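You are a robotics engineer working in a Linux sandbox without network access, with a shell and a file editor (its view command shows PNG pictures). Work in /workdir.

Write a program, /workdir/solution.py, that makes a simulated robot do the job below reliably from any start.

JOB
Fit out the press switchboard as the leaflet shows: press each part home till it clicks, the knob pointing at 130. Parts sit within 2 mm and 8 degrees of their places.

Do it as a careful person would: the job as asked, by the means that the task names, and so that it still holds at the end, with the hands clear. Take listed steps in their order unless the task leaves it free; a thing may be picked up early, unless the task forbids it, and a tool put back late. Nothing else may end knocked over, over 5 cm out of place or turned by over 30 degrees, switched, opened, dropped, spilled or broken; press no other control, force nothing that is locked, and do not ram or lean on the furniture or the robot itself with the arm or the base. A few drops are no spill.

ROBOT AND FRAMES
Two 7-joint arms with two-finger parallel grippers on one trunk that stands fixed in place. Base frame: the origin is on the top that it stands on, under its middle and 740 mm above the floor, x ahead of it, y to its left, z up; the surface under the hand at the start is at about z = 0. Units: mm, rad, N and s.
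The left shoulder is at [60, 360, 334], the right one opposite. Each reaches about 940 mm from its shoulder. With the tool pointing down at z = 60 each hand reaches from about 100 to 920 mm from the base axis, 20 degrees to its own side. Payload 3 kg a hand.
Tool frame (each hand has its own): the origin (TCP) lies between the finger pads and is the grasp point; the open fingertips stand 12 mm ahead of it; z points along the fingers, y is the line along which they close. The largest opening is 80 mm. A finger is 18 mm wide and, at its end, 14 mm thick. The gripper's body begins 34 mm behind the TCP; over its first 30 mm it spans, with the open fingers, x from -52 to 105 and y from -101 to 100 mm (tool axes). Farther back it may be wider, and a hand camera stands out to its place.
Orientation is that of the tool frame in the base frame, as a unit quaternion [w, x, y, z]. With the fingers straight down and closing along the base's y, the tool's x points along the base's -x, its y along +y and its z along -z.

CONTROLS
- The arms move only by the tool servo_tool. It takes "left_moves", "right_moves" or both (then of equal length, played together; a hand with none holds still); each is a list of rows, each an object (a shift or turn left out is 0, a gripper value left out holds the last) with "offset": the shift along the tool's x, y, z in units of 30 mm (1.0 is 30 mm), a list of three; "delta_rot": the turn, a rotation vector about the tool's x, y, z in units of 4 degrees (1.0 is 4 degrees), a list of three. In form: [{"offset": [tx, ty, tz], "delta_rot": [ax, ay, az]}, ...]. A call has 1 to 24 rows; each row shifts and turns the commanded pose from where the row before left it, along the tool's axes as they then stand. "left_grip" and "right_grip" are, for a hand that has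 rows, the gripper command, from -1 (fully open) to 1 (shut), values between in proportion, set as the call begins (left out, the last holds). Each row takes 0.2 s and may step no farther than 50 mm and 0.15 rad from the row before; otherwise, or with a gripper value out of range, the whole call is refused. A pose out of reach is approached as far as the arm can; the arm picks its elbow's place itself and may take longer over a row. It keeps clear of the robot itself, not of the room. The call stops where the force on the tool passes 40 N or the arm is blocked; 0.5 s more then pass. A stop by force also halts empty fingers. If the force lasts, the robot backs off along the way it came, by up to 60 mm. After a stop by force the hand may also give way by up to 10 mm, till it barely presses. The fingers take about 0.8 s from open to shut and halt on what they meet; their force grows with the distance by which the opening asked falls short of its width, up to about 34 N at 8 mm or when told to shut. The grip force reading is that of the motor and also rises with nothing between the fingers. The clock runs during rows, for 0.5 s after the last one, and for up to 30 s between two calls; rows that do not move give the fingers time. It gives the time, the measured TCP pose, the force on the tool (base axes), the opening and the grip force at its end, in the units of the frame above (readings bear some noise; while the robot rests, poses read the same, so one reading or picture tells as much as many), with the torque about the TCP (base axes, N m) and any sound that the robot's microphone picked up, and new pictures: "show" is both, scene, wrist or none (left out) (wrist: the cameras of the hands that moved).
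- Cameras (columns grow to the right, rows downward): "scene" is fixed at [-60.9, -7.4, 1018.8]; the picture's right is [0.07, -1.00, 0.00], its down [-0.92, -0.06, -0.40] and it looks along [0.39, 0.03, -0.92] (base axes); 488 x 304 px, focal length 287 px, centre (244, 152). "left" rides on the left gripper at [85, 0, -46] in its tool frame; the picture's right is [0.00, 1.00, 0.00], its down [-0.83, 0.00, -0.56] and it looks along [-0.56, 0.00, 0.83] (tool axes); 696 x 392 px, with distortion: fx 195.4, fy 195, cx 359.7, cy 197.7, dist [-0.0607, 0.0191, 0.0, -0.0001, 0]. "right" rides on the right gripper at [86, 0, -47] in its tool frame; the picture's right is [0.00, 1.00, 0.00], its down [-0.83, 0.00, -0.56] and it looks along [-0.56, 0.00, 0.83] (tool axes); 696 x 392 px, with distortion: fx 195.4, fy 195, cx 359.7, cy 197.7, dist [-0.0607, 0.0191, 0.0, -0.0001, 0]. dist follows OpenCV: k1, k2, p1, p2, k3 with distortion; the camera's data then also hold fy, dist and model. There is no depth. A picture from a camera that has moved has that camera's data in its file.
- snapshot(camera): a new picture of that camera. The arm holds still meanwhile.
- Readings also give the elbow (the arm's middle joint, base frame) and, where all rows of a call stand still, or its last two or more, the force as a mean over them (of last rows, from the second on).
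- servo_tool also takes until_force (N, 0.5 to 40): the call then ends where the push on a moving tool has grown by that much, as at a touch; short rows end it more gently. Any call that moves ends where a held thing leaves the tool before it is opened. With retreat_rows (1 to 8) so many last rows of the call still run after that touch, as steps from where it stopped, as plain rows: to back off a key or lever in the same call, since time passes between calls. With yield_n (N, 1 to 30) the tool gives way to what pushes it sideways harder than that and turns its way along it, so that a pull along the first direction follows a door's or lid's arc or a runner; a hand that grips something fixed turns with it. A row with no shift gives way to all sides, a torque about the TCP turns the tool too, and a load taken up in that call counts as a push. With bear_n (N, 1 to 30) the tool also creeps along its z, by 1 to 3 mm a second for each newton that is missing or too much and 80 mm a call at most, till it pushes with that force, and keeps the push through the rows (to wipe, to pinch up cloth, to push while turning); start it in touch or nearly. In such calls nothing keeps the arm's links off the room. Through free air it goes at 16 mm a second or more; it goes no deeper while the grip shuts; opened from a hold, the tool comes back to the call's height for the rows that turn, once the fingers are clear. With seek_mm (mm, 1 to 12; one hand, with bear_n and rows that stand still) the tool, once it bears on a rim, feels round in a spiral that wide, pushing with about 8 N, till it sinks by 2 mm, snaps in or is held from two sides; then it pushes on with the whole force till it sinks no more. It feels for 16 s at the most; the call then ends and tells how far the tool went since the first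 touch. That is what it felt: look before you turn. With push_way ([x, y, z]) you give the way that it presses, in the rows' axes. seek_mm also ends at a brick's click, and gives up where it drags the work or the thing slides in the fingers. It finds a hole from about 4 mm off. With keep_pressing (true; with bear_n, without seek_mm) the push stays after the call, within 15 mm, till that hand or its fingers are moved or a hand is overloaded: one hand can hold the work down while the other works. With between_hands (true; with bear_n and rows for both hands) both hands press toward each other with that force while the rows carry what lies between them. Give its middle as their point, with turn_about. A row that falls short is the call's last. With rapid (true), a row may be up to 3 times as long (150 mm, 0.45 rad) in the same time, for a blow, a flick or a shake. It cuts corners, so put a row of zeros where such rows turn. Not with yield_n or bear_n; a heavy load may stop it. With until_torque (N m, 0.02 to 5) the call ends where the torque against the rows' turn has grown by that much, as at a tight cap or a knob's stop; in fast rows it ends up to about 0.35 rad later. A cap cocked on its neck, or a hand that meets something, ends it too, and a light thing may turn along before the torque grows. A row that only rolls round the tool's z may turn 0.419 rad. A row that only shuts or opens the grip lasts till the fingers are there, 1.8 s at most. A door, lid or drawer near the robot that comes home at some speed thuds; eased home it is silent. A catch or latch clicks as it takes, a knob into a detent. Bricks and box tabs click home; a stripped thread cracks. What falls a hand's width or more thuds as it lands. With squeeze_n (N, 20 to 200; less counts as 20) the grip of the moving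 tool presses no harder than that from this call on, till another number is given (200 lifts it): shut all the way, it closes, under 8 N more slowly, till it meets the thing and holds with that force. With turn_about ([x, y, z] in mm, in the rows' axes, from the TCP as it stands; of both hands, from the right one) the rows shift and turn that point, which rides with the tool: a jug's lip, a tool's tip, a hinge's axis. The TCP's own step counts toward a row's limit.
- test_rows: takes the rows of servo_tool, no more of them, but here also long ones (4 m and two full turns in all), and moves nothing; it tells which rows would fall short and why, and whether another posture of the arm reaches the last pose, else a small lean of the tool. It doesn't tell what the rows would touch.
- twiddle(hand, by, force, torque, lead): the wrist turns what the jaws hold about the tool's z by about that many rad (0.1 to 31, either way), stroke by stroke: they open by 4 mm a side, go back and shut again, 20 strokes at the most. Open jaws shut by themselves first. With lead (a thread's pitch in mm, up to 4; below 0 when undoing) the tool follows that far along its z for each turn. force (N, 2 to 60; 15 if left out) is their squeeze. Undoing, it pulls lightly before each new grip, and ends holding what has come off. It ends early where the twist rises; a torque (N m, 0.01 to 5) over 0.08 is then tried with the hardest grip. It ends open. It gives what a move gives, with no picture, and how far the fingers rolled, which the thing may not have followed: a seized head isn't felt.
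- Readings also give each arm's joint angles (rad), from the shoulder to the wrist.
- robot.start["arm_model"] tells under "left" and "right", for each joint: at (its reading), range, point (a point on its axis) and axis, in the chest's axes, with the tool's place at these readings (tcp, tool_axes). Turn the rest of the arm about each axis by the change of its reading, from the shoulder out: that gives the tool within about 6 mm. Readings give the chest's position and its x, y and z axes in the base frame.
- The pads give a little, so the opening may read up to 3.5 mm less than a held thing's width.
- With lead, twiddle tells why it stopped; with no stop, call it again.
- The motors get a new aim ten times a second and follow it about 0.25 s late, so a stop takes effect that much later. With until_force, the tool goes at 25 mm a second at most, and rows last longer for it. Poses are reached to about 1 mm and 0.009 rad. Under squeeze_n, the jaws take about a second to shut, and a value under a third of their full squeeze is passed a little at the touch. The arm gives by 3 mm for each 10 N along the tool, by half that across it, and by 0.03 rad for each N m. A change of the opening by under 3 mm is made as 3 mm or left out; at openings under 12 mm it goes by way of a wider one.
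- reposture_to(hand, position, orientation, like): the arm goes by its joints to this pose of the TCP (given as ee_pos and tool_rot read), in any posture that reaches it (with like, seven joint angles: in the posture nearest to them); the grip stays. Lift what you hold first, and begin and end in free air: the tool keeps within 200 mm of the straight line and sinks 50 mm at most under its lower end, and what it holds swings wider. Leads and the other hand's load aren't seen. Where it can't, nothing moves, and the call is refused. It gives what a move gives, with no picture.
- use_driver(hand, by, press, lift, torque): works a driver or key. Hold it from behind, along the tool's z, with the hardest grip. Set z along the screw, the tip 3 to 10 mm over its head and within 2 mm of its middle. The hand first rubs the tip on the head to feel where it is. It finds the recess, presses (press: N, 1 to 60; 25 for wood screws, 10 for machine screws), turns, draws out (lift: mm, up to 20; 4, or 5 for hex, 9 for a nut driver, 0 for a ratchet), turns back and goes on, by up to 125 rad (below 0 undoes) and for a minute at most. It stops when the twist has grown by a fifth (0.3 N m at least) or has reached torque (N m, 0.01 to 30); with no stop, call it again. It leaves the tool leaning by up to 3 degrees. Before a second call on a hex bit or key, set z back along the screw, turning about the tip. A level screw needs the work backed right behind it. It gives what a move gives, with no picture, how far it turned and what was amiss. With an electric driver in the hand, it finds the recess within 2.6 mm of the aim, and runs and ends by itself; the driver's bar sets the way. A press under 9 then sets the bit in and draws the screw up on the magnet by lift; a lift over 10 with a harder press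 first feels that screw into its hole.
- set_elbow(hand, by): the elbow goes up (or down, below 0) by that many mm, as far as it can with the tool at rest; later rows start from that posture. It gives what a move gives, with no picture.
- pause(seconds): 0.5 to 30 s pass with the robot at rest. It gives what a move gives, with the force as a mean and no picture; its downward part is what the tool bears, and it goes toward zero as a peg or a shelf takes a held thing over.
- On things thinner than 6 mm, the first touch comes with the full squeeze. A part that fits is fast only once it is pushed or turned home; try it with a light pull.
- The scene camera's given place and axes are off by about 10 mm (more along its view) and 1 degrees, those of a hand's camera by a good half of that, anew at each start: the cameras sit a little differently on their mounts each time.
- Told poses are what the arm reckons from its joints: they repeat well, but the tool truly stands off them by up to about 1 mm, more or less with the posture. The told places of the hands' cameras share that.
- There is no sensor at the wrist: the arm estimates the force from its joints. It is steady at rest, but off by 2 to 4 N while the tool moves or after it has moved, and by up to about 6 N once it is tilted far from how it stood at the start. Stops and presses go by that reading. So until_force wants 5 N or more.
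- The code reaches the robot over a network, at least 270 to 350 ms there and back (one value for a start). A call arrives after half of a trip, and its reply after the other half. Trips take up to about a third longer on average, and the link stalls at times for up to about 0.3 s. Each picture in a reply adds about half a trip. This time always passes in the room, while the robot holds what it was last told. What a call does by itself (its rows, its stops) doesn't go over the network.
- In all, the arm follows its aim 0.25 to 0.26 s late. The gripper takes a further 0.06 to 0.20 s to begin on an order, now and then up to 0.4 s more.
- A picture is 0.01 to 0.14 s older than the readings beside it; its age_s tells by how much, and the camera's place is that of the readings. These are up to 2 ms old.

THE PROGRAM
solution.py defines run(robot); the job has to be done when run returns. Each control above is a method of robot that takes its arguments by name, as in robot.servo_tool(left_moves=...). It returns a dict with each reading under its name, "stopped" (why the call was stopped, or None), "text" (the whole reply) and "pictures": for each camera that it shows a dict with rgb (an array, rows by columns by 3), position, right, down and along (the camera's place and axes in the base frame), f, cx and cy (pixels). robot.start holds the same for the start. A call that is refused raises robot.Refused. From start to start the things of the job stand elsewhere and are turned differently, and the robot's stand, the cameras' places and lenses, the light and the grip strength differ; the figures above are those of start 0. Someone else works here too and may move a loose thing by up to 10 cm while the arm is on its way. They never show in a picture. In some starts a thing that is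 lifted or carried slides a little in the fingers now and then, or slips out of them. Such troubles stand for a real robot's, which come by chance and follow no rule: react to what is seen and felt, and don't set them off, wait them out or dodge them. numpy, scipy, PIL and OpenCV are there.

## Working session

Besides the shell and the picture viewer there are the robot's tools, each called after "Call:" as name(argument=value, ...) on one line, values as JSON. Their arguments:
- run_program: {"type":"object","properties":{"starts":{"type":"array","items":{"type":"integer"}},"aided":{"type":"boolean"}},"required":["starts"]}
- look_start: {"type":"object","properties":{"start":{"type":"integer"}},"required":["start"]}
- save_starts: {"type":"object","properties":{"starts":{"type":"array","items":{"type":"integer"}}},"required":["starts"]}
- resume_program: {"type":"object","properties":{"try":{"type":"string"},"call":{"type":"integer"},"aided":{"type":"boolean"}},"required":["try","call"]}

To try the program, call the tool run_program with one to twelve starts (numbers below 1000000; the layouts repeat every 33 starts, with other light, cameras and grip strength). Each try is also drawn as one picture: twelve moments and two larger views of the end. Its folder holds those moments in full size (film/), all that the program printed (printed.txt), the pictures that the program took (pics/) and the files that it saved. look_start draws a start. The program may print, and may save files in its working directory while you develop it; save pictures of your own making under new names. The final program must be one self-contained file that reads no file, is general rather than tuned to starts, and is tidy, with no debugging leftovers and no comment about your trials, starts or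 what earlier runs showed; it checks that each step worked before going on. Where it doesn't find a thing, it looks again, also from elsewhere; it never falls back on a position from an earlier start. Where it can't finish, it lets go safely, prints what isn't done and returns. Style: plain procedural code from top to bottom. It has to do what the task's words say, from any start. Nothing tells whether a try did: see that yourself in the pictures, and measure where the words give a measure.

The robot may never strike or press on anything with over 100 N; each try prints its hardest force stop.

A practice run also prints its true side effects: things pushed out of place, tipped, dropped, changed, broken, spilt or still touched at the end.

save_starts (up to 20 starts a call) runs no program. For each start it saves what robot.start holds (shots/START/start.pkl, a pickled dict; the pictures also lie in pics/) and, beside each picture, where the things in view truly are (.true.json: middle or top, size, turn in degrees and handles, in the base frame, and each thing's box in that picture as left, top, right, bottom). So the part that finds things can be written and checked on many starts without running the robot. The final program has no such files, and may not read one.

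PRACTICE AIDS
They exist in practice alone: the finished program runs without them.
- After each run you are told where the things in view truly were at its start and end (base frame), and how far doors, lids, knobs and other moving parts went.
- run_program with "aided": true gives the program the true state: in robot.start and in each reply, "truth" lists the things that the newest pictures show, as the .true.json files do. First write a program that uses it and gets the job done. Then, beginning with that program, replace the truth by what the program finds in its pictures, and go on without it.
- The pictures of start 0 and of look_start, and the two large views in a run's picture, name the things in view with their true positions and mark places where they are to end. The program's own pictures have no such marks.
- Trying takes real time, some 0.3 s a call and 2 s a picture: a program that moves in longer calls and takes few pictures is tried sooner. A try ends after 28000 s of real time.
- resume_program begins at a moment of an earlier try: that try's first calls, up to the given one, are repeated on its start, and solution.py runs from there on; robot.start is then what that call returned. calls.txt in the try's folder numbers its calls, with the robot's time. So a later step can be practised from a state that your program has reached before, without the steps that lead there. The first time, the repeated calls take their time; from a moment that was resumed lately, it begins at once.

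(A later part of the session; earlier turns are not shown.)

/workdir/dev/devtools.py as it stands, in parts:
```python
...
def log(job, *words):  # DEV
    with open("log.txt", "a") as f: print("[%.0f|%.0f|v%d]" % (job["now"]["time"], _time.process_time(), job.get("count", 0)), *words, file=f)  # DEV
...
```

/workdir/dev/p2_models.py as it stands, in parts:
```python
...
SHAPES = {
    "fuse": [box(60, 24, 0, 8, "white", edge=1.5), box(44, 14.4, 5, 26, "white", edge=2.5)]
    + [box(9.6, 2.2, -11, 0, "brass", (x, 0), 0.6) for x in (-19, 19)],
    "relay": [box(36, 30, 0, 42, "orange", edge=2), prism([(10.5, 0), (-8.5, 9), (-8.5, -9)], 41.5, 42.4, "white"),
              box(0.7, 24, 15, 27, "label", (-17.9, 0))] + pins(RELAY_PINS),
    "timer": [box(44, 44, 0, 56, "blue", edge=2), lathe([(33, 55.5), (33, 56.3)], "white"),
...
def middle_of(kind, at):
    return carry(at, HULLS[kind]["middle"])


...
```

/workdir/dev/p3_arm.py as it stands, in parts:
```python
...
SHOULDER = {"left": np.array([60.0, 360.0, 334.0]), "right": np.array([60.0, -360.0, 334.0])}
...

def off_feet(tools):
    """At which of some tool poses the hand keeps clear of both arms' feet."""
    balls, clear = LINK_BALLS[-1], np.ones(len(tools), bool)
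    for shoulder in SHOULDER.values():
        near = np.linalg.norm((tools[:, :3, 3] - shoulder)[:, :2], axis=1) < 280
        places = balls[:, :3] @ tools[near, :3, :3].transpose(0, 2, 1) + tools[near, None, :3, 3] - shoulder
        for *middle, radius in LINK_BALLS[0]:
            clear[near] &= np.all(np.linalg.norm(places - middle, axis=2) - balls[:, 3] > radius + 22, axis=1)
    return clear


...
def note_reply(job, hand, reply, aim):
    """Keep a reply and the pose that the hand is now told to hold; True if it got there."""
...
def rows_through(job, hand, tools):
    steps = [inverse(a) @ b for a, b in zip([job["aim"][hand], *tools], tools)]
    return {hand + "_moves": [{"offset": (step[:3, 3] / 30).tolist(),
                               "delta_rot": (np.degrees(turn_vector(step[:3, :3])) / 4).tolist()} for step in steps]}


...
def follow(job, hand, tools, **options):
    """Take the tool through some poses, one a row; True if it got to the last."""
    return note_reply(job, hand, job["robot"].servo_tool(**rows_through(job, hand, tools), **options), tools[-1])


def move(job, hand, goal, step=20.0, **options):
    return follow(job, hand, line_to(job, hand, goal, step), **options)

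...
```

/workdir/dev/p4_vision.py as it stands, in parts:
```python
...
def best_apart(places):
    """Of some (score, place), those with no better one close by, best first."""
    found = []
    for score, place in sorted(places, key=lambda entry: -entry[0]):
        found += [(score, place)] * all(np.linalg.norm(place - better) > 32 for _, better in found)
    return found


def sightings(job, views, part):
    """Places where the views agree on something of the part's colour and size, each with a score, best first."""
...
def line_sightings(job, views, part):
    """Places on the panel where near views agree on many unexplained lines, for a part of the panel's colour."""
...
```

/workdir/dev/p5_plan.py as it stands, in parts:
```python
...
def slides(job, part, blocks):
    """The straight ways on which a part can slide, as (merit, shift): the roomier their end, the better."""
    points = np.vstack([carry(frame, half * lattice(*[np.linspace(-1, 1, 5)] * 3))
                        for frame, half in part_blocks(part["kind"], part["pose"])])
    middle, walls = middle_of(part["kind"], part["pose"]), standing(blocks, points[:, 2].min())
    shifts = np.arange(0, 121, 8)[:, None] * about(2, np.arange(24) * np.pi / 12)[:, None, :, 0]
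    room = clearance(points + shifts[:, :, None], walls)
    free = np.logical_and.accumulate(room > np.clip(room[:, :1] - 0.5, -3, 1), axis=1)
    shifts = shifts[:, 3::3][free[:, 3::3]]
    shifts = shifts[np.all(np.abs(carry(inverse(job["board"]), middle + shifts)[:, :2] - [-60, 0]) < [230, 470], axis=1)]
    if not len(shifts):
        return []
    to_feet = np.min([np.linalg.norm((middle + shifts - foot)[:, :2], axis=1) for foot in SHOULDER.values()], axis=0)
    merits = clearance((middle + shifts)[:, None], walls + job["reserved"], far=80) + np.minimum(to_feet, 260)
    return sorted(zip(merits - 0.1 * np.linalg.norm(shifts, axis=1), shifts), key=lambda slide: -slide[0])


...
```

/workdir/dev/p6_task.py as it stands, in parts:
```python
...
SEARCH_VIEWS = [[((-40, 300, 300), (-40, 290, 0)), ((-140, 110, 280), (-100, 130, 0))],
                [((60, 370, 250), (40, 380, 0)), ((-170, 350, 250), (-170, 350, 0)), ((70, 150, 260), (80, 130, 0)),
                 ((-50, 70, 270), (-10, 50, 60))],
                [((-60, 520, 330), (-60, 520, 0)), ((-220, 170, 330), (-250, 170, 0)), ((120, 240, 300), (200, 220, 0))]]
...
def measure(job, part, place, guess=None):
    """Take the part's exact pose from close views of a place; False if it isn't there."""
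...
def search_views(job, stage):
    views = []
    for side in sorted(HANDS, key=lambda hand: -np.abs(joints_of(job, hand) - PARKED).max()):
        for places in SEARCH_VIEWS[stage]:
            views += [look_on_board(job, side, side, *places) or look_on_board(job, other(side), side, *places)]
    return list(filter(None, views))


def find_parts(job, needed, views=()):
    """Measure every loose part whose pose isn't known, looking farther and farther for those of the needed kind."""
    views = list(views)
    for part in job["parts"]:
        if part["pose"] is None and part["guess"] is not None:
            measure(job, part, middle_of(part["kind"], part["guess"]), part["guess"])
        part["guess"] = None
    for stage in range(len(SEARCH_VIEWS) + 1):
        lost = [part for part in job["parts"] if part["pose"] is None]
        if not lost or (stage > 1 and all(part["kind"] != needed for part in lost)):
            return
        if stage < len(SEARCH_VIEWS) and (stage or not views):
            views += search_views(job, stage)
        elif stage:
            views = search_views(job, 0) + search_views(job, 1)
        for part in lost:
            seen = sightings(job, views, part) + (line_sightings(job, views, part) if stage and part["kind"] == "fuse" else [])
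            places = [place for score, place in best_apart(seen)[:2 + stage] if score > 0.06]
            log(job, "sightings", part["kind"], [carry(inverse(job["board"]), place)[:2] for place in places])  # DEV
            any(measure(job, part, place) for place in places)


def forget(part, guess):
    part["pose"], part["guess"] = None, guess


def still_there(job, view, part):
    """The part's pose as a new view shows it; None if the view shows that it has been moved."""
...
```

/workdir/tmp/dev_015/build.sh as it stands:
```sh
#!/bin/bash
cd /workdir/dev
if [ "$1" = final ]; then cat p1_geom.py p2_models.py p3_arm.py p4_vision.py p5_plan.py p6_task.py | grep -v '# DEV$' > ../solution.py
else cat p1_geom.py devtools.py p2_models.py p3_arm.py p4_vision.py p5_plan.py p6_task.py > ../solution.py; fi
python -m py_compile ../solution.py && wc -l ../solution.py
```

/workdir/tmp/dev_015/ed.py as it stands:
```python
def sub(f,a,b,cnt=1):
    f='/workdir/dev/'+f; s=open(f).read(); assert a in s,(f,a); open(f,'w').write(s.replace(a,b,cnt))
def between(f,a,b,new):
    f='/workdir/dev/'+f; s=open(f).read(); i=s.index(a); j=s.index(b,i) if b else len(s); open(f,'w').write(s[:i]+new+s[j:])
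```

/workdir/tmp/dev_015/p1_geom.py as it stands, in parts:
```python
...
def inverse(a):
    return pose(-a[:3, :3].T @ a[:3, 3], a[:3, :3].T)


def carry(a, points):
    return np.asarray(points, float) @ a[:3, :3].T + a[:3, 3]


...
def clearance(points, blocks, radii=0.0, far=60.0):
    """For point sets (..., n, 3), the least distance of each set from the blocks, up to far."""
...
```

```bash
cd /workdir; cat dev/p4_vision.py
```

```text
# ---------------------------------------------------------------- pictures

TONES = {"panel": (1.66, 0, 0.03), "white": (1.78, 0, 0.02), "label": (1.7, 0.02, 0.04), "mat": (1.49, -0.27, 0),
         "wood": (1.57, 0.28, 0.04), "brown": (1.44, 0.3, -0.03), "brass": (1.5, 0.65, 0.3), "hole": (1.05, 0.08, 0),
         "orange": (1.49, 0.87, 0.14), "blue": (1.5, -0.62, -0.05), "red": (1.4, 0.88, -0.48), "hand": (1.6, 0, 0),
         "green": (1.42, -0.25, 0.7), "black": (1.25, 0, 0), "face": (1.42, 0, 0), "yellow": (1.55, 1.0, 0.55),
         "hollow": (1.38, 1.25, 0.65)}
# Gloss fades a colour along a curve in the plane of the two hue axes.
HUES = {"mat": [(-0.33, 0), (-0.17, 0)], "wood": [(0.17, 0.03), (0.3, 0.02), (0.42, 0.09)],
        "grey": [(-0.02, 0.01), (0.02, 0.04)], "cloth": [(-0.22, -0.1), (-0.4, -0.15)],
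        "orange": [(0.3, -0.09), (0.65, 0.03), (1.4, 0.4)], "yellow": [(0.42, 0.2), (1.4, 0.85)],
        "red": [(0.2, -0.2), (0.9, -0.5), (1.3, -0.45)], "green": [(-0.12, 0.25), (-0.2, 0.6), (-0.5, 1.0)],
        "blue": [(-0.47, -0.07), (-1.0, 0)]}
TAKEN_FOR = {"grey": ("panel", "white", "black", "face", "hole", "brown"), "orange": ("brown",), "yellow": ("brass",)}
TONE_AXES = np.array([[0.12, 0.12, 0.12], [0.7, 0, -0.7], [-0.5, 1, -0.5]], np.float32).T
TABLE = box(780, 1600, -30, 0, "wood", (-25, 270))
FINGER = [solid(lattice((-9, 9), (0, 14), (-6, 12)), "hand"),
          solid(np.vstack([lattice((-9.5, 9.5), (0, 15), [-6]), lattice((-10.5, 10.5), (12, 26), [-25])]), "hand"),
          solid(np.vstack([lattice((-11, 11), (12, 27), [-25]), lattice((-11, 11), (0, 27), [-36])]), "hand")]
PALM = box(38, 206, -115, -32, "hand")


def tone(rgb):
    """Brightness (given little weight), red against blue and green against both, on a log scale."""
    return np.log(np.asarray(rgb, np.float32) + 8) @ TONE_AXES


def told_camera(picture):
    axes = np.column_stack([picture["right"], picture["down"], picture["along"]])
    return pose(picture["position"], turn(turn_vector(axes)))


def take_view(job, hand):
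    picture = job["robot"].snapshot(camera=hand)["pictures"][hand]
    told = shifted(told_camera(picture), job["shift"][hand])
    view = {"hand": hand, "rgb": picture["rgb"].astype(np.float32), "told": told, "tool": told @ job["camera to tool"][hand],
            "width": opening(job, hand), "bend": picture["dist"][:2],
            "focal": np.array([picture["f"], picture["fy"]]), "centre": np.array([picture["cx"], picture["cy"]])}
    keep_view(job, view)  # DEV
    return view


def camera_of(job, view):
    return view["told"] @ job["mount"][view["hand"]]


def bend(view, flat):
    square = np.minimum((flat * flat).sum(-1, keepdims=True), 6)
    return 1 + view["bend"][0] * square + view["bend"][1] * square * square


def project(view, camera, points):
    local = (np.asarray(points, float) - camera[:3, 3]) @ camera[:3, :3]
    flat = local[..., :2] / np.maximum(local[..., 2:], 1)
    return flat * bend(view, flat) * view["focal"] + view["centre"]


def rays_through(view, camera, pixels):
    flat = seen = (pixels - view["centre"]) / view["focal"]
    for _ in range(6):
        flat = seen / bend(view, flat)
    return unit(np.concatenate([flat, np.ones_like(flat[..., :1])], -1)) @ camera[:3, :3].T


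def in_picture(view, pixels, margin=2):
    return np.all((pixels > margin) & (pixels < np.array(view["rgb"].shape[1::-1]) - 1 - margin), axis=-1)


def sample(image, pixels):
    return cv2.remap(image, np.clip(pixels, -9, 9999).astype(np.float32), None, cv2.INTER_LINEAR,
                     borderMode=cv2.BORDER_REPLICATE)


def hand_in(view):
    """The solids of the hand that carries the camera."""
    return [([PALM], view["tool"])] + [
        (FINGER, view["tool"] @ pose([0, side * view["width"] / 2, 0], about(2, (side < 0) * np.pi))) for side in (-1, 1)]


def cast(groups, eye, rays):
    """For each ray, the distance to the first solid that it meets and that solid's number (-1 for none)."""
    depth, hit, first = np.full(len(rays), np.inf), np.full(len(rays), -1), 0
    for shapes, frame in groups:
        start, ways = (eye - frame[:3, 3]) @ frame[:3, :3], rays @ frame[:3, :3]
        towards = np.array([shape["middle"] for shape in shapes]) - start
        spare = (towards ** 2).sum(1) - [shape["radius"] ** 2 for shape in shapes]
        close = np.maximum(towards @ ways.T, 0) ** 2 > spare[:, None]
        for k in np.nonzero(close.any(1))[0]:
            which, planes = np.nonzero(close[k])[0], shapes[k]["planes"]
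            rate = planes[:, :3] @ ways[which].T + 1e-12
            reach = -(planes[:, :3] @ start + planes[:, 3])[:, None] / rate
            enter, leave = np.where(rate < 0, reach, -np.inf).max(0), np.where(rate > 0, reach, np.inf).min(0)
            nearer = (enter < leave) & (enter > 0) & (enter < depth[which])
            depth[which[nearer]], hit[which[nearer]] = enter[nearer], first + k
        first += len(shapes)
    return depth, hit


# ---------------------------------------------------------------- fitting shapes to edges

def outline(view, camera, shapes, frame, others, spacing):
    """Points on the visible outlines of some solids, with the change of tone that is expected across them."""
    found = []
    for number, shape in enumerate(shapes):
        points = carry(frame, shape["points"])
        local = (points - camera[:3, 3]) @ camera[:3, :3]
        if local[:, 2].min() < 10:
            continue
        flat = local[:, :2] / local[:, 2:] * view["focal"]
        order = cv2.convexHull(flat.astype(np.float32), returnPoints=False)[:, 0]
        order = np.append(order, order[0])
        run = np.append(0, np.cumsum(np.linalg.norm(np.diff(flat[order], axis=0), axis=1)))
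        count = int(np.clip(run[-1] / spacing, 8, 120))
        marks = (np.arange(count) + 0.5) * run[-1] / count
        side = np.searchsorted(run, marks) - 1
        share = ((marks - run[side]) / (run[side + 1] - run[side]))[:, None]
        a, b = points[order[side]], points[order[side + 1]]
        found.append(np.column_stack([a + (b - a) * share, unit(b - a), np.full((count, 2), (number, run[-1] / count))]))
    found = np.vstack(found) if found else np.zeros((0, 8))
    points, number = found[:, :3], found[:, 6].astype(int)
    pixels = project(view, camera, points)
    normals = unit(project(view, camera, points + 0.05 * found[:, 3:6]) - pixels)[:, ::-1] * [1, -1]
    groups = [(shapes, frame)] + hand_in(view) + others
    colours = np.array([shape["colour"] for solids, _ in groups for shape in solids] + ["wood"])
    probes = pixels + normals * np.array([-0.6, 1.2, -3.5, 3.5])[:, None, None]
    depth, hit = (v.reshape(4, -1) for v in cast(groups, camera[:3, 3], rays_through(view, camera, probes).reshape(-1, 3)))
    distance = np.linalg.norm(points - camera[:3, 3], axis=1)
    covered = (colours[hit] == "hand") & (depth < distance + 3)
    keep = (hit[0] == number) & (colours[hit[1]] != colours[number]) & ~covered.any(0) & in_picture(view, pixels, 4)
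    keep &= (depth[1] > distance - 4) & (colours[hit[1]] != "hand")
    tones = np.array([TONES[colour] for colour in colours])
    behind = tones[hit[1]]
    if len(points):
        behind = np.where(hit[1][:, None] < 0, tone(sample(view["rgb"], (pixels + 6 * normals)[None])[0]), behind)
    return {"points": points[keep], "pixels": pixels[keep], "normals": normals[keep], "number": number[keep],
            "length": found[keep, 7], "change": (tones[number] - behind)[keep]}


def find_edges(view, edge, reach):
    """How far out along each normal the expected edge is found, and how clearly (0 to 1)."""
    steps = np.arange(-2 * reach - 4, 2 * reach + 4.1) / 2
    along = edge["normals"][:, None, ::-1] * [0.7, -0.7]
    places = edge["pixels"][:, None] + edge["normals"][:, None] * steps[:, None]
    profile = (sample(view["rgb"], places + along) + sample(view["rgb"], places - along)) / 2
    tones = tone(profile)
    change, drop = tones[:, :-4] - tones[:, 4:], np.linalg.norm(profile[:, :-4] - profile[:, 4:], axis=2)
    size = np.linalg.norm(change, axis=2)
    likeness = np.maximum((change * unit(edge["change"])[:, None]).sum(2) / (size + 1e-6), 0)
    peak = (drop[:, 1:-1] >= drop[:, :-2]) & (drop[:, 1:-1] >= drop[:, 2:])
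    clear = (likeness * size / (size + 0.04 + 0.1 * np.linalg.norm(edge["change"], axis=1)[:, None]))[:, 1:-1] * peak
    best = (clear * np.exp(-0.35 * (steps[3:-3] / reach) ** 2)).argmax(1)
    before, at, after = np.take_along_axis(drop, best[:, None] + np.arange(3), 1).T
    fine = np.clip((after - before) / np.maximum(2 * (2 * at - before - after), 1e-3), -0.5, 0.5)
    return steps[3:-3][best] + fine / 2, clear[np.arange(len(best)), best]


def fit(job, views, shapes, frame, others, reaches, spread=np.diag([30, 30, 30, 1, 1, 1]), prior=None, calibrate=False):
    """Move some solids onto their edges in the views, searching so many pixels wide in each round.

    The pose is drawn toward the prior; the columns of spread are the shifts and turns by which it may be off.
    With calibrate, the camera's mount is corrected too. Returns the pose, the share of the outline that
    was found and the evidence for the fit.
    """
    prior = frame if prior is None else prior
    slips = np.zeros((len(views), 3))
    size = 12 + 3 * len(views)
    for reach in reaches:
        rows, errors, clarity, lengths = [np.zeros((0, size))], [[]], [[]], [[]]
        for k, view in enumerate(views):
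            camera = shifted(camera_of(job, view), slips[k])
            edge = outline(view, camera, shapes, frame, others, 2 + reach / 3)
            if not len(edge["points"]):
                continue
            offset, clear = find_edges(view, edge, reach)
            moved = project(view, camera, edge["points"][:, None] + 0.1 * np.eye(3)) - edge["pixels"][:, None]
            slope = (moved * edge["normals"][:, None]).sum(2) / 0.1
            row = np.zeros((len(offset), size))
            row[:, :3], row[:, 3:6] = slope, np.cross(edge["points"] - frame[:3, 3], slope)
            if calibrate:
                row[:, 6:9] = -slope @ camera[:3, :3]
                row[:, 9:12] = -np.cross(edge["points"] - camera[:3, 3], slope) @ camera[:3, :3]
            row[:, 12 + 3 * k:15 + 3 * k] = -slope
            for pile, values in ((rows, row), (errors, offset), (clarity, clear), (lengths, edge["length"])):
                pile.append(values)
        rows, errors, clarity, lengths = (np.concatenate(pile) for pile in (rows, errors, clarity, lengths))
        mount = job["mount"][views[0]["hand"]]
        ties = np.diag([0] * 6 + [1 / 7, 1 / 7, 1 / 14, 80, 80, 80] + [1 / 0.4] * slips.size)
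        ties[:6, :6] = np.linalg.inv(spread)
        strayed = ties @ np.concatenate([frame[:3, 3] - prior[:3, 3], turn_vector(frame[:3, :3] @ prior[:3, :3].T),
                                         mount[:3, 3], turn_vector(mount[:3, :3]), slips.ravel()])
        change = np.zeros(size)
        for tolerance in np.maximum(reach * np.array([0.6, 0.4, 0.3, 0.2, 0.15]), 0.5):
            weight = lengths * clarity / (1 + ((errors - rows @ change) / tolerance) ** 2) ** 2
            change = np.linalg.solve(rows.T @ (rows * weight[:, None]) + ties.T @ ties,
                                     rows.T @ (errors * weight) - ties.T @ strayed)
        frame = nudged(frame, change[:6], frame[:3, 3])
        slips += change[12:].reshape(-1, 3)
        if calibrate:
            job["mount"][views[0]["hand"]] = mount @ pose(change[6:9], turn(change[9:12]))
    agreed = clarity * np.exp(-((errors - rows @ change) / 1.0) ** 2)
    return frame, (agreed * lengths).sum() / (lengths.sum() + 20), ((agreed - 0.3) * lengths).sum()


# ---------------------------------------------------------------- the switchboard

def spot_board(job, view):
    """The switchboard's rough pose, by matching its look from above to a picture, and how well it matches."""
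    grid = lattice(np.arange(-120, 121, 4), np.arange(-168, 169, 4), [0]).reshape(61, 85, 3)
    shapes = SWITCHBOARD + UNDERLAY + [TABLE]
    eye = np.array([0, 0, 1e4])
    hit = cast([(shapes, pose())], eye, unit(grid.reshape(-1, 3) - eye))[1]
    pattern = np.array([TONES[shape["colour"]] for shape in shapes], np.float32)[hit].reshape(grid.shape)
    tones, camera = tone(cv2.GaussianBlur(view["rgb"], (0, 0), 1)), camera_of(job, view)
    steps = np.arange(-640, 641, 4.0)
    field = np.stack([*np.meshgrid(steps, steps, indexing="ij"), np.zeros((len(steps),) * 2)], -1)
    found = []
    for yaw in np.radians(np.arange(-40, 41, 2)):
        frame = pose([camera[0, 3], camera[1, 3], PANEL_TOP], about(2, yaw))
        match = cv2.matchTemplate(sample(tones, project(view, camera, carry(frame, field))), pattern, cv2.TM_CCOEFF_NORMED)
        row, column = np.unravel_index(match.argmax(), match.shape)
        found.append((match.max(), pose(carry(frame, field[row + 30, column + 42]) * [1, 1, 0], frame[:3, :3])))
    return max(found, key=lambda entry: entry[0])[::-1]


# ---------------------------------------------------------------- finding the parts

def bench_of(job):
    """The bench with all that is fixed to it, as groups of solids."""
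    return [(SWITCHBOARD + UNDERLAY + [TABLE, LEAFLET], job["board"])]


def scenery(job, without):
    known = [part for part in job["parts"] if part["pose"] is not None and part is not without]
    return bench_of(job) + [(SHAPES[part["kind"]], part["pose"]) for part in known]


def seen_at(job, view, pixels, groups):
    """The colour and the place in the switchboard's frame of what the known things would show at some pixels."""
    camera, groups = camera_of(job, view), groups + hand_in(view)
    rays = rays_through(view, camera, pixels)
    depth, hit = cast(groups, camera[:3, 3], rays)
    colours = np.array([shape["colour"] for shapes, _ in groups for shape in shapes] + ["hand"])[hit]
    return colours, carry(inverse(job["board"]), camera[:3, 3] + rays * np.minimum(depth, 5000)[:, None])


def hue_mask(job, view, hues):
    """Where a picture has one of these hues, once its colour cast is taken from the mat, bench and panel."""
    if "hue" not in view:
        tones = tone(cv2.GaussianBlur(view["rgb"], (0, 0), 0.8))
        pixels = lattice(*(np.arange(4, size, 8) for size in tones.shape[1::-1]))
        colours, places = seen_at(job, view, pixels, bench_of(job))
        plain = np.isin(colours, ("mat", "wood", "panel")) & np.all(np.abs(places[:, :2] - [-30, 0]) < [190, 460], 1)
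        columns, rows = pixels[plain].astype(int).T
        if plain.any():
            tones -= np.median(tones[rows, columns] - [TONES[colour] for colour in colours[plain]], axis=0)
        curves = [np.vstack([np.linspace(a, b, 25) for a, b in zip(way, way[1:])]) for way in HUES.values()]
        cells = lattice(np.arange(150), np.arange(150)) / 50 - 1.5
        table = np.argmin([cKDTree(curve).query(cells)[0] for curve in curves], axis=0).reshape(150, 150)
        index = np.clip(np.round((tones[..., 1:] + 1.5) * 50), 0, 149).astype(int)
< truncated lines 262-296 >
...  hue, height, area = LOOKS[part["kind"]]
    found = []
    for number, view in enumerate(views):
        camera = camera_of(job, view)
        for pixels, raised in itertools.product(patches(job, view, part, [hue]), (False, True)):
            ray, right, down = rays_through(view, camera, pixels.mean(0) + [[0, 0], [1, 0], [0, 1]])
            distance = (camera[2, 3] - height - 50 * raised) / max(-ray[2], 0.05)
            misfit = np.log(len(pixels) * np.linalg.norm(np.cross(right - ray, down - ray)) * distance ** 2 / area) / 0.6
            filled = len(pixels) / (np.pi * cv2.minEnclosingCircle(pixels.astype(np.float32))[1] ** 2)
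            quality = np.exp(-misfit ** 2 / 2) * min(1, filled / (0.6 if part["kind"] in ROUND else 0.3)) ** 2
            if hue == "grey":
                brightness = np.median(view["brightness"][pixels[:, 1], pixels[:, 0]])
                quality *= (brightness > 1.54) == (part["kind"] == "fuse")
            if quality > 0.1 and on_panel(job["board"], camera[:3, 3] + ray * distance) == raised:
                found.append([*(camera[:3, 3] + ray * distance), quality, number])
    found, places = np.array(found).reshape(-1, 5), []
    for place in found[:, :3]:
        votes = np.zeros((len(views), 2))
        grounds = ("mat", "wood") + ("panel", "white", "brown") * int(on_panel(job["board"], place))
        for number, view in enumerate(views):
            camera, own = camera_of(job, view), found[found[:, 4] == number]
            pixel = project(view, camera, place[None])
            weight = min(1, 300 / np.linalg.norm(place - camera[:3, 3])) ** 2 * (unit(camera[:3, 3] - place)[2])
            vote = (own[:, 3] * np.exp(-(np.linalg.norm(own[:, :3] - place, axis=1) / (12 + height)) ** 2)).max(initial=0)
            hidden = seen_at(job, view, pixel, bench_of(job))[0][0] not in grounds
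            votes[number] = vote, weight * (vote > 0.1 or (in_picture(view, pixel, 12)[0] and not hidden))
        places.append((votes[:, 0] @ votes[:, 1] / (votes[:, 1].sum() + 0.3), place))
    return best_apart(places)


def edgeless(job, view, part):
    """Where the known things show a level face with no edge near."""
    rows, columns = view["rgb"].shape[:2]
    pixels = lattice(np.arange(0.5, rows, 2), np.arange(0.5, columns, 2))[:, ::-1]
    colours, places = seen_at(job, view, pixels, scenery(job, part))
    level = np.where(np.isin(colours, ("panel", "white", "brown", "mat", "wood")), places[:, 2], np.arange(len(places)))
    level = cv2.resize(level.reshape(-1, (columns + 1) // 2), (columns, rows), interpolation=cv2.INTER_NEAREST)
    return cv2.morphologyEx(level, cv2.MORPH_GRADIENT, np.ones((5, 5))) < 0.3


def lines_in(view):
    """For each of twelve directions, how clearly each pixel lies on a sharp, straight edge."""
    unlettered = cv2.morphologyEx(tone(cv2.GaussianBlur(view["rgb"], (0, 0), 0.7))[..., 0], cv2.MORPH_CLOSE, np.ones((3, 3)))
    slopes, lines = np.dstack(np.gradient(unlettered)), []
    soft = cv2.GaussianBlur(slopes, (0, 0), 2.5)
    for along, across in about(2, np.arange(12) * np.pi / 12).transpose(0, 2, 1)[:, :2, 1::-1].astype(np.float32):
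        streak = np.exp(-((lattice(*[np.arange(-7, 8)] * 2) @ np.transpose([along / 6, across / 0.8])) ** 2).sum(1))
        step, shade, noise = (np.abs(cv2.filter2D(image, -1, streak.reshape(15, 15) / streak.sum()))
                              for image in (slopes @ across, soft @ across, np.abs(slopes @ along)))
        lines.append(1 - 1 / (1 + (200 * np.maximum(step - shade - noise, 0)) ** 2))
    return np.array(lines)


def line_sightings(job, views, part):
    """Places on the panel where near views agree on many unexplained lines, for a part of the panel's colour."""
    places = carry(job["board"], lattice(np.arange(-92, 93, 4), np.arange(-136, 137, 4), [PANEL_TOP + 20]))
    total, count = np.zeros((2, len(places)))
    for view in views:
        camera = camera_of(job, view)
        pixels = project(view, camera, places)
        near = in_picture(view, pixels, 10) & (np.linalg.norm(places - camera[:3, 3], axis=1) < 300)
        if near.any():
            density = cv2.GaussianBlur(lines_in(view).max(0) * edgeless(job, view, part), (0, 0), 10)
            total, count = total + near * np.log(sample(density, pixels[None])[0] + 0.01), count + near
    scores = np.exp((total - 1) / (count + 0.3))
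    return best_apart([(3 * (score - 0.08), place) for score, place in zip(scores, places) if score > 0.1])


@functools.cache
def creases(kind):
    """For each edge of a part made of boxes, its two ends and the normals of the faces that meet there."""
    sides = [np.roll(np.diag([1, a, b]), axis, 1) for axis in range(3) for a, b in lattice((-1, 1), (-1, 1))]
    return np.array([[*(frame[:3, 3] + (half - 0.5) * (end * along + one + two) for end in (-1, 1)), one, two]
                     for frame, half in part_blocks(kind, pose()) for along, one, two in sides])


def on_lines(job, views, lines, blur, edges, frames):
    """For each of some poses, the share of the edges in sight that lies on the views' lines, and their length."""
    found, whole = np.zeros((2, len(frames)))
    for view, layers in zip(views, lines):
        camera, layers = camera_of(job, view), np.array([cv2.GaussianBlur(layer, (0, 0), blur) for layer in layers])
        eyes = np.einsum("ni,nij->nj", camera[:3, 3] - frames[:, :3, 3], frames[:, :3, :3])
        facing = np.maximum(*(eyes @ edges[:, k].T - (edges[:, 0] * edges[:, k]).sum(1) for k in (2, 3))) > 0
        a, b = (project(view, camera, edges[:, k] @ frames[:, :3, :3].transpose(0, 2, 1) + frames[:, None, :3, 3]) for k in (0, 1))
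        way = np.round(np.arctan2((b - a)[..., 1], (b - a)[..., 0]) * 12 / np.pi).astype(int) % 12
        length = np.linalg.norm(b - a, axis=2) * facing
        for share in np.arange(0.1, 1, 0.2):
            spots = np.clip(a + share * (b - a) + 0.5, 0, np.subtract(layers.shape[:0:-1], 1)).astype(int)
            found += (layers[way, spots[..., 1], spots[..., 0]] * length).sum(1) / 5
        whole += length.sum(1)
    return found / whole, whole


def sunk_in(job, kind, frames):
    """How deep a part in some poses would stick in the switchboard."""
    points = creases(kind)[:24, :2].mean(1) if kind == "fuse" else SHAPES[kind][0]["points"]
    placed = points @ np.swapaxes(frames[..., :3, :3], -1, -2) + frames[..., None, :3, 3]
    return -clearance(placed, [bounds(shape, job["board"]) for shape in [PANEL] + FITTINGS], far=0)


def line_poses(job, views, lines, kind, place):
    """Poses near a place in which a long part made of boxes lies on the views' lines; its long axis is sought first."""
    axes = about(2, np.arange(400) * np.pi * (3 - 5 ** 0.5)) @ about(1, np.arcsin(np.linspace(0, 1, 400)))
    rod, middle = np.array([[(-20, 0, 0), (20, 0, 0), (0, 1, 0), (0, -1, 0)]]), pose(HULLS[kind]["middle"])
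    shares, lengths = on_lines(job, views, lines, 12, rod, np.array([pose(place, rot) for rot in axes]))
    frames = []
    for _ in range(2):
        best = axes[(shares * lengths ** 0.5).argmax()]
        shares[np.abs(axes[:, :, 0] @ best[:, 0]) > 0.85] = 0
        frames += [pose(place, best @ about(0, roll)) @ inverse(middle) for roll in np.arange(12) * np.pi / 6]
    scatter = np.random.default_rng(0).normal(size=(600, 6)) * [9, 9, 9, 0.2, 0.1, 0.1] * (np.arange(600) > 0)[:, None]
    for blur, count, width, keep in ((3, 600, 1, 24), (2, 150, 0.35, 24), (1.2, 150, 0.17, 12)):
        steps = middle @ [pose(step[:3], turn(step[3:])) for step in width * scatter[:count]] @ inverse(middle)
        tries = np.array(frames)[:, None] @ steps
        shares, lengths = on_lines(job, views, lines, blur, creases(kind), tries.reshape(-1, 4, 4))
        merits = (shares * lengths ** 0.5).reshape(-1, count) / np.exp((sunk_in(job, kind, tries) / (4 + 2 * blur)) ** 2)
        frames = [tries[k, merits[k].argmax()] for k in np.argsort(-merits.max(1))[:keep]]
    return frames


def touching_planes(job, views, part, place):
    """Planes (normal, offset) through the cameras that touch the part's patch near a place."""
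    planes = []
    for view in views:
        camera = camera_of(job, view)
        distance = np.linalg.norm(place - camera[:3, 3])
        ahead = (place - camera[:3, 3]) / distance
        hues = [LOOKS[part["kind"]][0]] + ["yellow"] * ("lamp" in part["kind"])
        rays = [rays_through(view, camera, pixels) for pixels in patches(job, view, part, hues)]
        spreads = [np.linalg.norm(ray - ahead, axis=1) * distance / HULLS[part["kind"]]["radius"] for ray in rays]
        weights = [np.exp(-spread ** 2).sum() for spread in spreads]
        rays = [ray[spread < 1.5] for ray, spread, weight in zip(rays, spreads, weights) if weight > max(5, max(weights) / 4)]
        rays = np.vstack(rays + [np.zeros((0, 3))])
        if len(rays):
            sides = np.array([turn(ahead * a) @ unit(np.cross(ahead, [1, 0.3, 0])) for a in np.arange(16) * np.pi / 8])
            normals = unit(sides - ((rays @ sides.T) / (rays @ ahead)[:, None]).max(0)[:, None] * ahead)
            planes.append(np.column_stack([normals, normals @ camera[:3, 3]]))
    return planes


def rough_poses(kind, planes, count):
    """Different poses in which the part's coloured body touches the planes best."""
    body = [shape["points"] for shape in SHAPES[kind] if shape["colour"] == SHAPES[kind][0]["colour"] or "lamp" in kind]
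    points = solid(np.vstack(body), None)["points"].astype(np.float32)
    heights = np.linspace(-1, 1, 400)
    axes = about(2, np.arange(400) * np.pi * (3 - 5 ** 0.5)) @ about(1, np.arccos(heights))
    spins = about(2, np.zeros(1) if kind in ROUND else np.arange(18) * np.pi / 18)
    rots = (axes[:, None] @ spins).reshape(-1, 3, 3)
    normals = planes[:, :3]
    room = planes[:, 3] - np.array([((normal @ rots).astype(np.float32) @ points.T).max(1) for normal in normals]).T
    weight = np.ones_like(room)
    for _ in range(5):
        system = np.einsum("rm,mij->rij", weight, normals[:, :, None] * normals[:, None]) + 1e-6 * np.eye(3)
        places = np.linalg.solve(system, ((weight * room) @ normals)[..., None])[..., 0]
        weight = 1 / (1 + ((places @ normals.T - room) / 2) ** 2)
    cost, found = -np.log(weight).sum(1), []
    for _ in range(count):
        best = cost.argmin()
        found.append(pose(places[best], rots[best]))
        for variant in lookalikes(kind, found[-1]):
            alike = (rots * variant[:3, :3]).sum(1)
            cost[alike[:, 2] > 0.93 if kind in ROUND else alike.sum(1) > 2.85] = np.inf
    return found


def lookalikes(kind, at):
    """Poses in which the part's body has the same outline, or nearly."""
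    middle, quarters = pose(SHAPES[kind][0]["middle"]), np.arange(4) * np.pi / 2
    flips = quarters if kind == "cover" else (0, np.pi) if kind in ("relay", "timer", "knob") else (0,)
    spins = quarters if kind == "timer" else (0,) if kind in ROUND else (0, np.pi)
    return [at @ middle @ pose(rot=about(1, flip) @ about(2, spin)) @ inverse(middle) for flip in flips for spin in spins]


def pointer_turned(job, views, at):
    """The knob's pose, turned about its axis so that its pointer lies on the brightest streak of its top."""
    angles = np.radians(np.arange(0, 360, 2))
    streaks = carry(at, lattice(np.arange(4, 14), (0, -3.2, 3.2), [20]) @ about(2, angles).transpose(0, 2, 1))
    score = np.zeros(len(angles))
    for view in views:
        camera = camera_of(job, view)
        facing = max(0, unit(camera[:3, 3] - carry(at, [0, 0, 20])) @ at[:3, 2])
        values = tone(sample(view["rgb"], project(view, camera, streaks)))[..., 0].reshape(len(angles), -1, 3)
        score += facing * np.median(values[..., 0] - values[..., 1:].max(2), axis=1)
    return at @ pose(rot=about(2, angles[score.argmax()]))


def resting_poses(board, kind, at):
    """The poses in which the part could lie flat where it is, the most alike first."""
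    ways, middle = rest_ways(kind, -at[2, :3]), middle_of(kind, at)
    return [laid(kind, at[:3, :3], way, middle, ground_under(board, middle)) for way in ways[np.argsort(ways @ at[2, :3])]]


def settled_fit(job, views, part, at, reaches):
    """A fit of the whole part, held flat on the ground unless the edges show that it leans."""
    kind, others = part["kind"], scenery(job, part)
    free = fit(job, views, SHAPES[kind], at, others, reaches)
    flat = resting_poses(job["board"], kind, free[0])[0]
    if gap(flat, free[0])[1] > 0.2 or abs(middle_of(kind, flat)[2] - middle_of(kind, free[0])[2]) > 1.9:
        return free
    flat = fit(job, views, SHAPES[kind], flat, others, (2, 2), np.diag([30, 30, 0.5, 0.004, 0.004, 1]))
    return (*flat[:2], max(flat[2], free[2]) + 8) if flat[1] > free[1] - 0.04 else free


def pose_from_views(job, views, part, place, guess=None):
    """The part's pose near a place or a guess, from two or more views, and the share of its outline that they confirm."""
    kind, others = part["kind"], scenery(job, part)
    planes = touching_planes(job, views, part, place)
    starts = rough_poses(kind, np.vstack(planes), 6) if len(planes) > 1 else []
    guesses, strange = [] if guess is None else [guess], None
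    if kind in ROUND and starts:
        starts += resting_poses(job["board"], kind, starts[0])
    if kind == "fuse" and on_panel(job["board"], place, 30):
        lines = [lines_in(view) for view in views]
        starts += line_poses(job, views, lines, kind, place)
        strange = [layers * edgeless(job, view, part) for view, layers in zip(views, lines)]
    if kind == "knob" and on_panel(job["board"], place):
        leans = [about(2, k * np.pi / 3) @ about(1, lean) for lean in (0.3, 0.9, 1.5) for k in range(6)]
        guesses += [pose(place, rot) @ pose(-HULLS[kind]["middle"]) for rot in leans]
    plain = SHAPES[kind][:{"relay": 1, "timer": 1, "knob": 3, "cover": 1}.get(kind)]
    rough = [fit(job, views, plain, at, others, (5, 3, 2)) for at in starts]
    rough += [fit(job, views, plain, at, others, (10, 7, 5, 3, 2)) for at in guesses]
    rough = [result for result in rough if sunk_in(job, kind, result[0]) < 6]
    if strange:
        rough = [result for result in rough if not on_panel(job["board"], middle_of(kind, result[0]))
                 or on_lines(job, views, strange, 1, creases(kind), result[0][None])[0] > 0.055]
    if not rough:
        return None, 0
    rough.sort(key=lambda result: -result[2])
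    options = [at for result in rough[:5 if kind == "knob" else 1] for at in lookalikes(kind, result[0])]
    if kind == "knob":
        options = [pointer_turned(job, views, at) for at in options]
    reaches = (5, 3, 2) if kind == "cover" else (2, 2)
    results = sorted((settled_fit(job, views, part, at, reaches) for at in options), key=lambda result: -result[2])
    job["dev"] = [round(r[2]) for r in results if r is results[0] or gap(r[0], results[0][0])[1] > 0.4]  # DEV
    return results[0][:2]
```

```bash
cd /workdir; sed -n 260,298p dev/p4_vision.py; cat dev/sum.py; cat tmp/drop2.py; ls runs | tail -20; du -sh runs; df -h /workdir | tail -1
```

```text
        table = np.argmin([cKDTree(curve).query(cells)[0] for curve in curves], axis=0).reshape(150, 150)
        index = np.clip(np.round((tones[..., 1:] + 1.5) * 50), 0, 149).astype(int)
        view["hue"], view["brightness"] = table[index[..., 0], index[..., 1]], tones[..., 0]
        view["hue"][(view["hue"] == list(HUES).index("cloth")) & (view["brightness"] > 1.5)] = list(HUES).index("blue")
    return np.isin(view["hue"], [list(HUES).index(hue) for hue in hues])


def patches(job, view, part, hues):
    """The pixels of each patch of some hues that no known thing explains."""
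    darkest, brightest = {"fuse": (1.3, 3), "knob": (0, 1.7)}.get(part["kind"], (0, 3))
    mask = hue_mask(job, view, hues) & (view["brightness"] > darkest) & (view["brightness"] < brightest)
    mask = cv2.morphologyEx(mask.astype(np.uint8), cv2.MORPH_OPEN, np.ones((3, 3), np.uint8))
    pixels = np.argwhere(mask)[:, ::-1]
    colours, places = seen_at(job, view, pixels, scenery(job, part))
    known = np.isin(colours, ["hand", "label", *hues, *(colour for hue in hues for colour in TAKEN_FOR.get(hue, ()))])
    if part["kind"] == "knob":
        darker = cv2.morphologyEx(cv2.medianBlur(view["brightness"], 5), cv2.MORPH_BLACKHAT, np.ones((55, 55)))
        light = np.isin(colours, ("panel", "white")) & (places[:, 2] > PANEL_TOP - 1)
        known &= (colours != "brown") & ~(light & (darker[pixels[:, 1], pixels[:, 0]] > 0.22))
    known |= np.any(np.abs(places[:, :2] - [-10, 0]) > [340, 620], axis=1)
    mask[pixels[known, 1], pixels[known, 0]] = 0
    pixels = pixels[~known]
    labels = cv2.connectedComponents(cv2.dilate(mask, np.ones((3, 3), np.uint8)))[1][pixels[:, 1], pixels[:, 0]]
    return [pixels[labels == label] for label in np.nonzero(np.bincount(labels) > 14)[0]]


def best_apart(places):
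    """Of some (score, place), those with no better one close by, best first."""
    found = []
    for score, place in sorted(places, key=lambda entry: -entry[0]):
        found += [(score, place)] * all(np.linalg.norm(place - better) > 32 for _, better in found)
    return found


def sightings(job, views, part):
    """Places where the views agree on something of the part's colour and size, each with a score, best first."""
    hue, height, area = LOOKS[part["kind"]]
    found = []
    for number, view in enumerate(views):
"""sum.py NNN: short account of the unusual events in a batch of runs"""
import sys,glob,re
pat=sys.argv[2] if len(sys.argv)>2 else r"gave up|SLID|replan|no path|glide failed|swing stopped|passed its limit|'none'|plans \w+( lamp)? \[\]|clearing|pushing|left the tool|Traceback|stuck"
for f in sorted(glob.glob('/workdir/runs/%s_*/log.txt'%sys.argv[1]),key=lambda f:int(re.search(r'start(\d+)',f).group(1))):
    L=open(f).read().splitlines()
    print('==',f.split('/')[-2],'picks',sum('lifted' in l for l in L),'inserts',sum('at lead' in l for l in L),'presses',sum('pressed' in l for l in L),'refused',sum('refused' in l for l in L),L[-1].split(']')[0]+']',open(f.replace('log.txt','printed.txt')).read().strip()[-70:])
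    for l in [l for l in L if re.search(pat,l)][:12]: print('   ',' '.join(l.replace('array(','').split())[:170])

real_seat = seat_part
def seat_part(job, part, hand, grasp, seat):
    if "rng" not in job:
        job["rng"] = np.random.default_rng(int(abs(job["robot"].start["left_ee_pos"][0]) * 10))
        job["drop"] = list(job["rng"].choice([k for k, _ in SEATS], 3, replace=False))
    rng = job["rng"]
    if part["kind"] not in job["drop"]:
        return real_seat(job, part, hand, grasp, seat)
    job["drop"].remove(part["kind"])
    rise(job, hand, 60)
    place = job["aim"][hand][:3, 3] + [rng.uniform(-50, 30), rng.uniform(-50, 50), 0]
    move(job, hand, pose(place, job["aim"][hand][:3, :3]), 15, until_force=15)
    set_opening(job, hand, 80)
    set_opening(job, hand, 0)
    truth = job["robot"].snapshot(camera=hand)["truth"]
    log(job, "DROP", part["kind"], [carry(inverse(job["board"]), np.array(t["centre"], float)) for t in truth if NAMES[part["kind"]] in t["name"]])
    return False
028_start2
028_start20
028_start25
028_start27
028_start28
028_start30
028_start8
028_start9
029_start1
029_start12
029_start16
029_start18
029_start20
029_start22
029_start25
029_start27
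029_start28
029_start3
029_start30
029_start7
9.8G	runs
/dev/vda        252G   13G   70G  15% /
```

```bash
cd /workdir/dev; cat > /tmp/e1.py <<'EOF'
from ed import *
between('p6_task.py', 'def find_parts(job, needed, views=()):', 'def forget(part, guess):', '''def find_parts(job, needed, views=()):
    """Measure every loose part whose pose isn't known, looking farther and farther for those of the needed kind."""
    views, tried = list(views), {kind: list(SHOULDER.values()) for kind in SHAPES}
    for part in job["parts"]:
        if part["pose"] is None and part["guess"] is not None:
            measure(job, part, middle_of(part["kind"], part["guess"]), part["guess"])
        part["guess"] = None
    for stage in range(len(SEARCH_VIEWS) + 1):
        lost = [part for part in job["parts"] if part["pose"] is None]
        if not lost or (stage > 1 and all(part["kind"] != needed for part in lost)):
            return
        if stage < len(SEARCH_VIEWS) and (stage or not views):
            views += search_views(job, stage)
        elif stage:
            views, tried = search_views(job, 0) + search_views(job, 1), {kind: [] for kind in SHAPES}
        for part in lost:
            seen = sightings(job, views, part) + (line_sightings(job, views, part) if stage and part["kind"] == "fuse" else [])
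            places = [place for score, place in best_apart(seen) if score > 0.06
                      and all(np.linalg.norm(place - old) > 15 for old in tried[part["kind"]])]
            log(job, "sightings", part["kind"], [carry(inverse(job["board"]), place)[:2] for place in places[:2 + stage]])  # DEV
            for place in places[:2 + stage]:
                if measure(job, part, place):
                    break
                tried[part["kind"]].append(place)


''')
sub('p6_task.py', '{kind: list(SHOULDER.values()) for kind in SHAPES}', '{kind: [] for kind in SHAPES}')
sub('p4_vision.py', '''    return best_apart(places)


def edgeless''', '''    return best_apart([(score, place) for score, place in places if to_feet(place) > 110])


def edgeless''')
sub('p3_arm.py', '''def off_feet(tools):''', '''def to_feet(places):
    """How far some places are from the nearer arm's foot, on the level."""
    return np.min([np.linalg.norm((places - foot)[..., :2], axis=-1) for foot in SHOULDER.values()], axis=0)


def off_feet(tools):''')
sub('p5_plan.py', '''    to_feet = np.min([np.linalg.norm((middle + shifts - foot)[:, :2], axis=1) for foot in SHOULDER.values()], axis=0)
    merits = clearance((middle + shifts)[:, None], walls + job["reserved"], far=80) + np.minimum(to_feet, 260)''',
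'''    merits = clearance((middle + shifts)[:, None], walls + job["reserved"], far=80) + np.minimum(to_feet(middle + shifts), 260)''')
sub('p3_arm.py', '''    return note_reply(job, hand, job["robot"].servo_tool(**rows_through(job, hand, tools), **options), tools[-1])''',
'''    try:
        return note_reply(job, hand, job["robot"].servo_tool(**rows_through(job, hand, tools), **options), tools[-1])
    except job["robot"].Refused:
        log(job, "rows refused", hand, __import__("sys").exc_info()[1])  # DEV
        return False''')
EOF
PYTHONPATH=. python /tmp/e1.py; cd ..; dev/build.sh
```

```text
2085 ../solution.py
```

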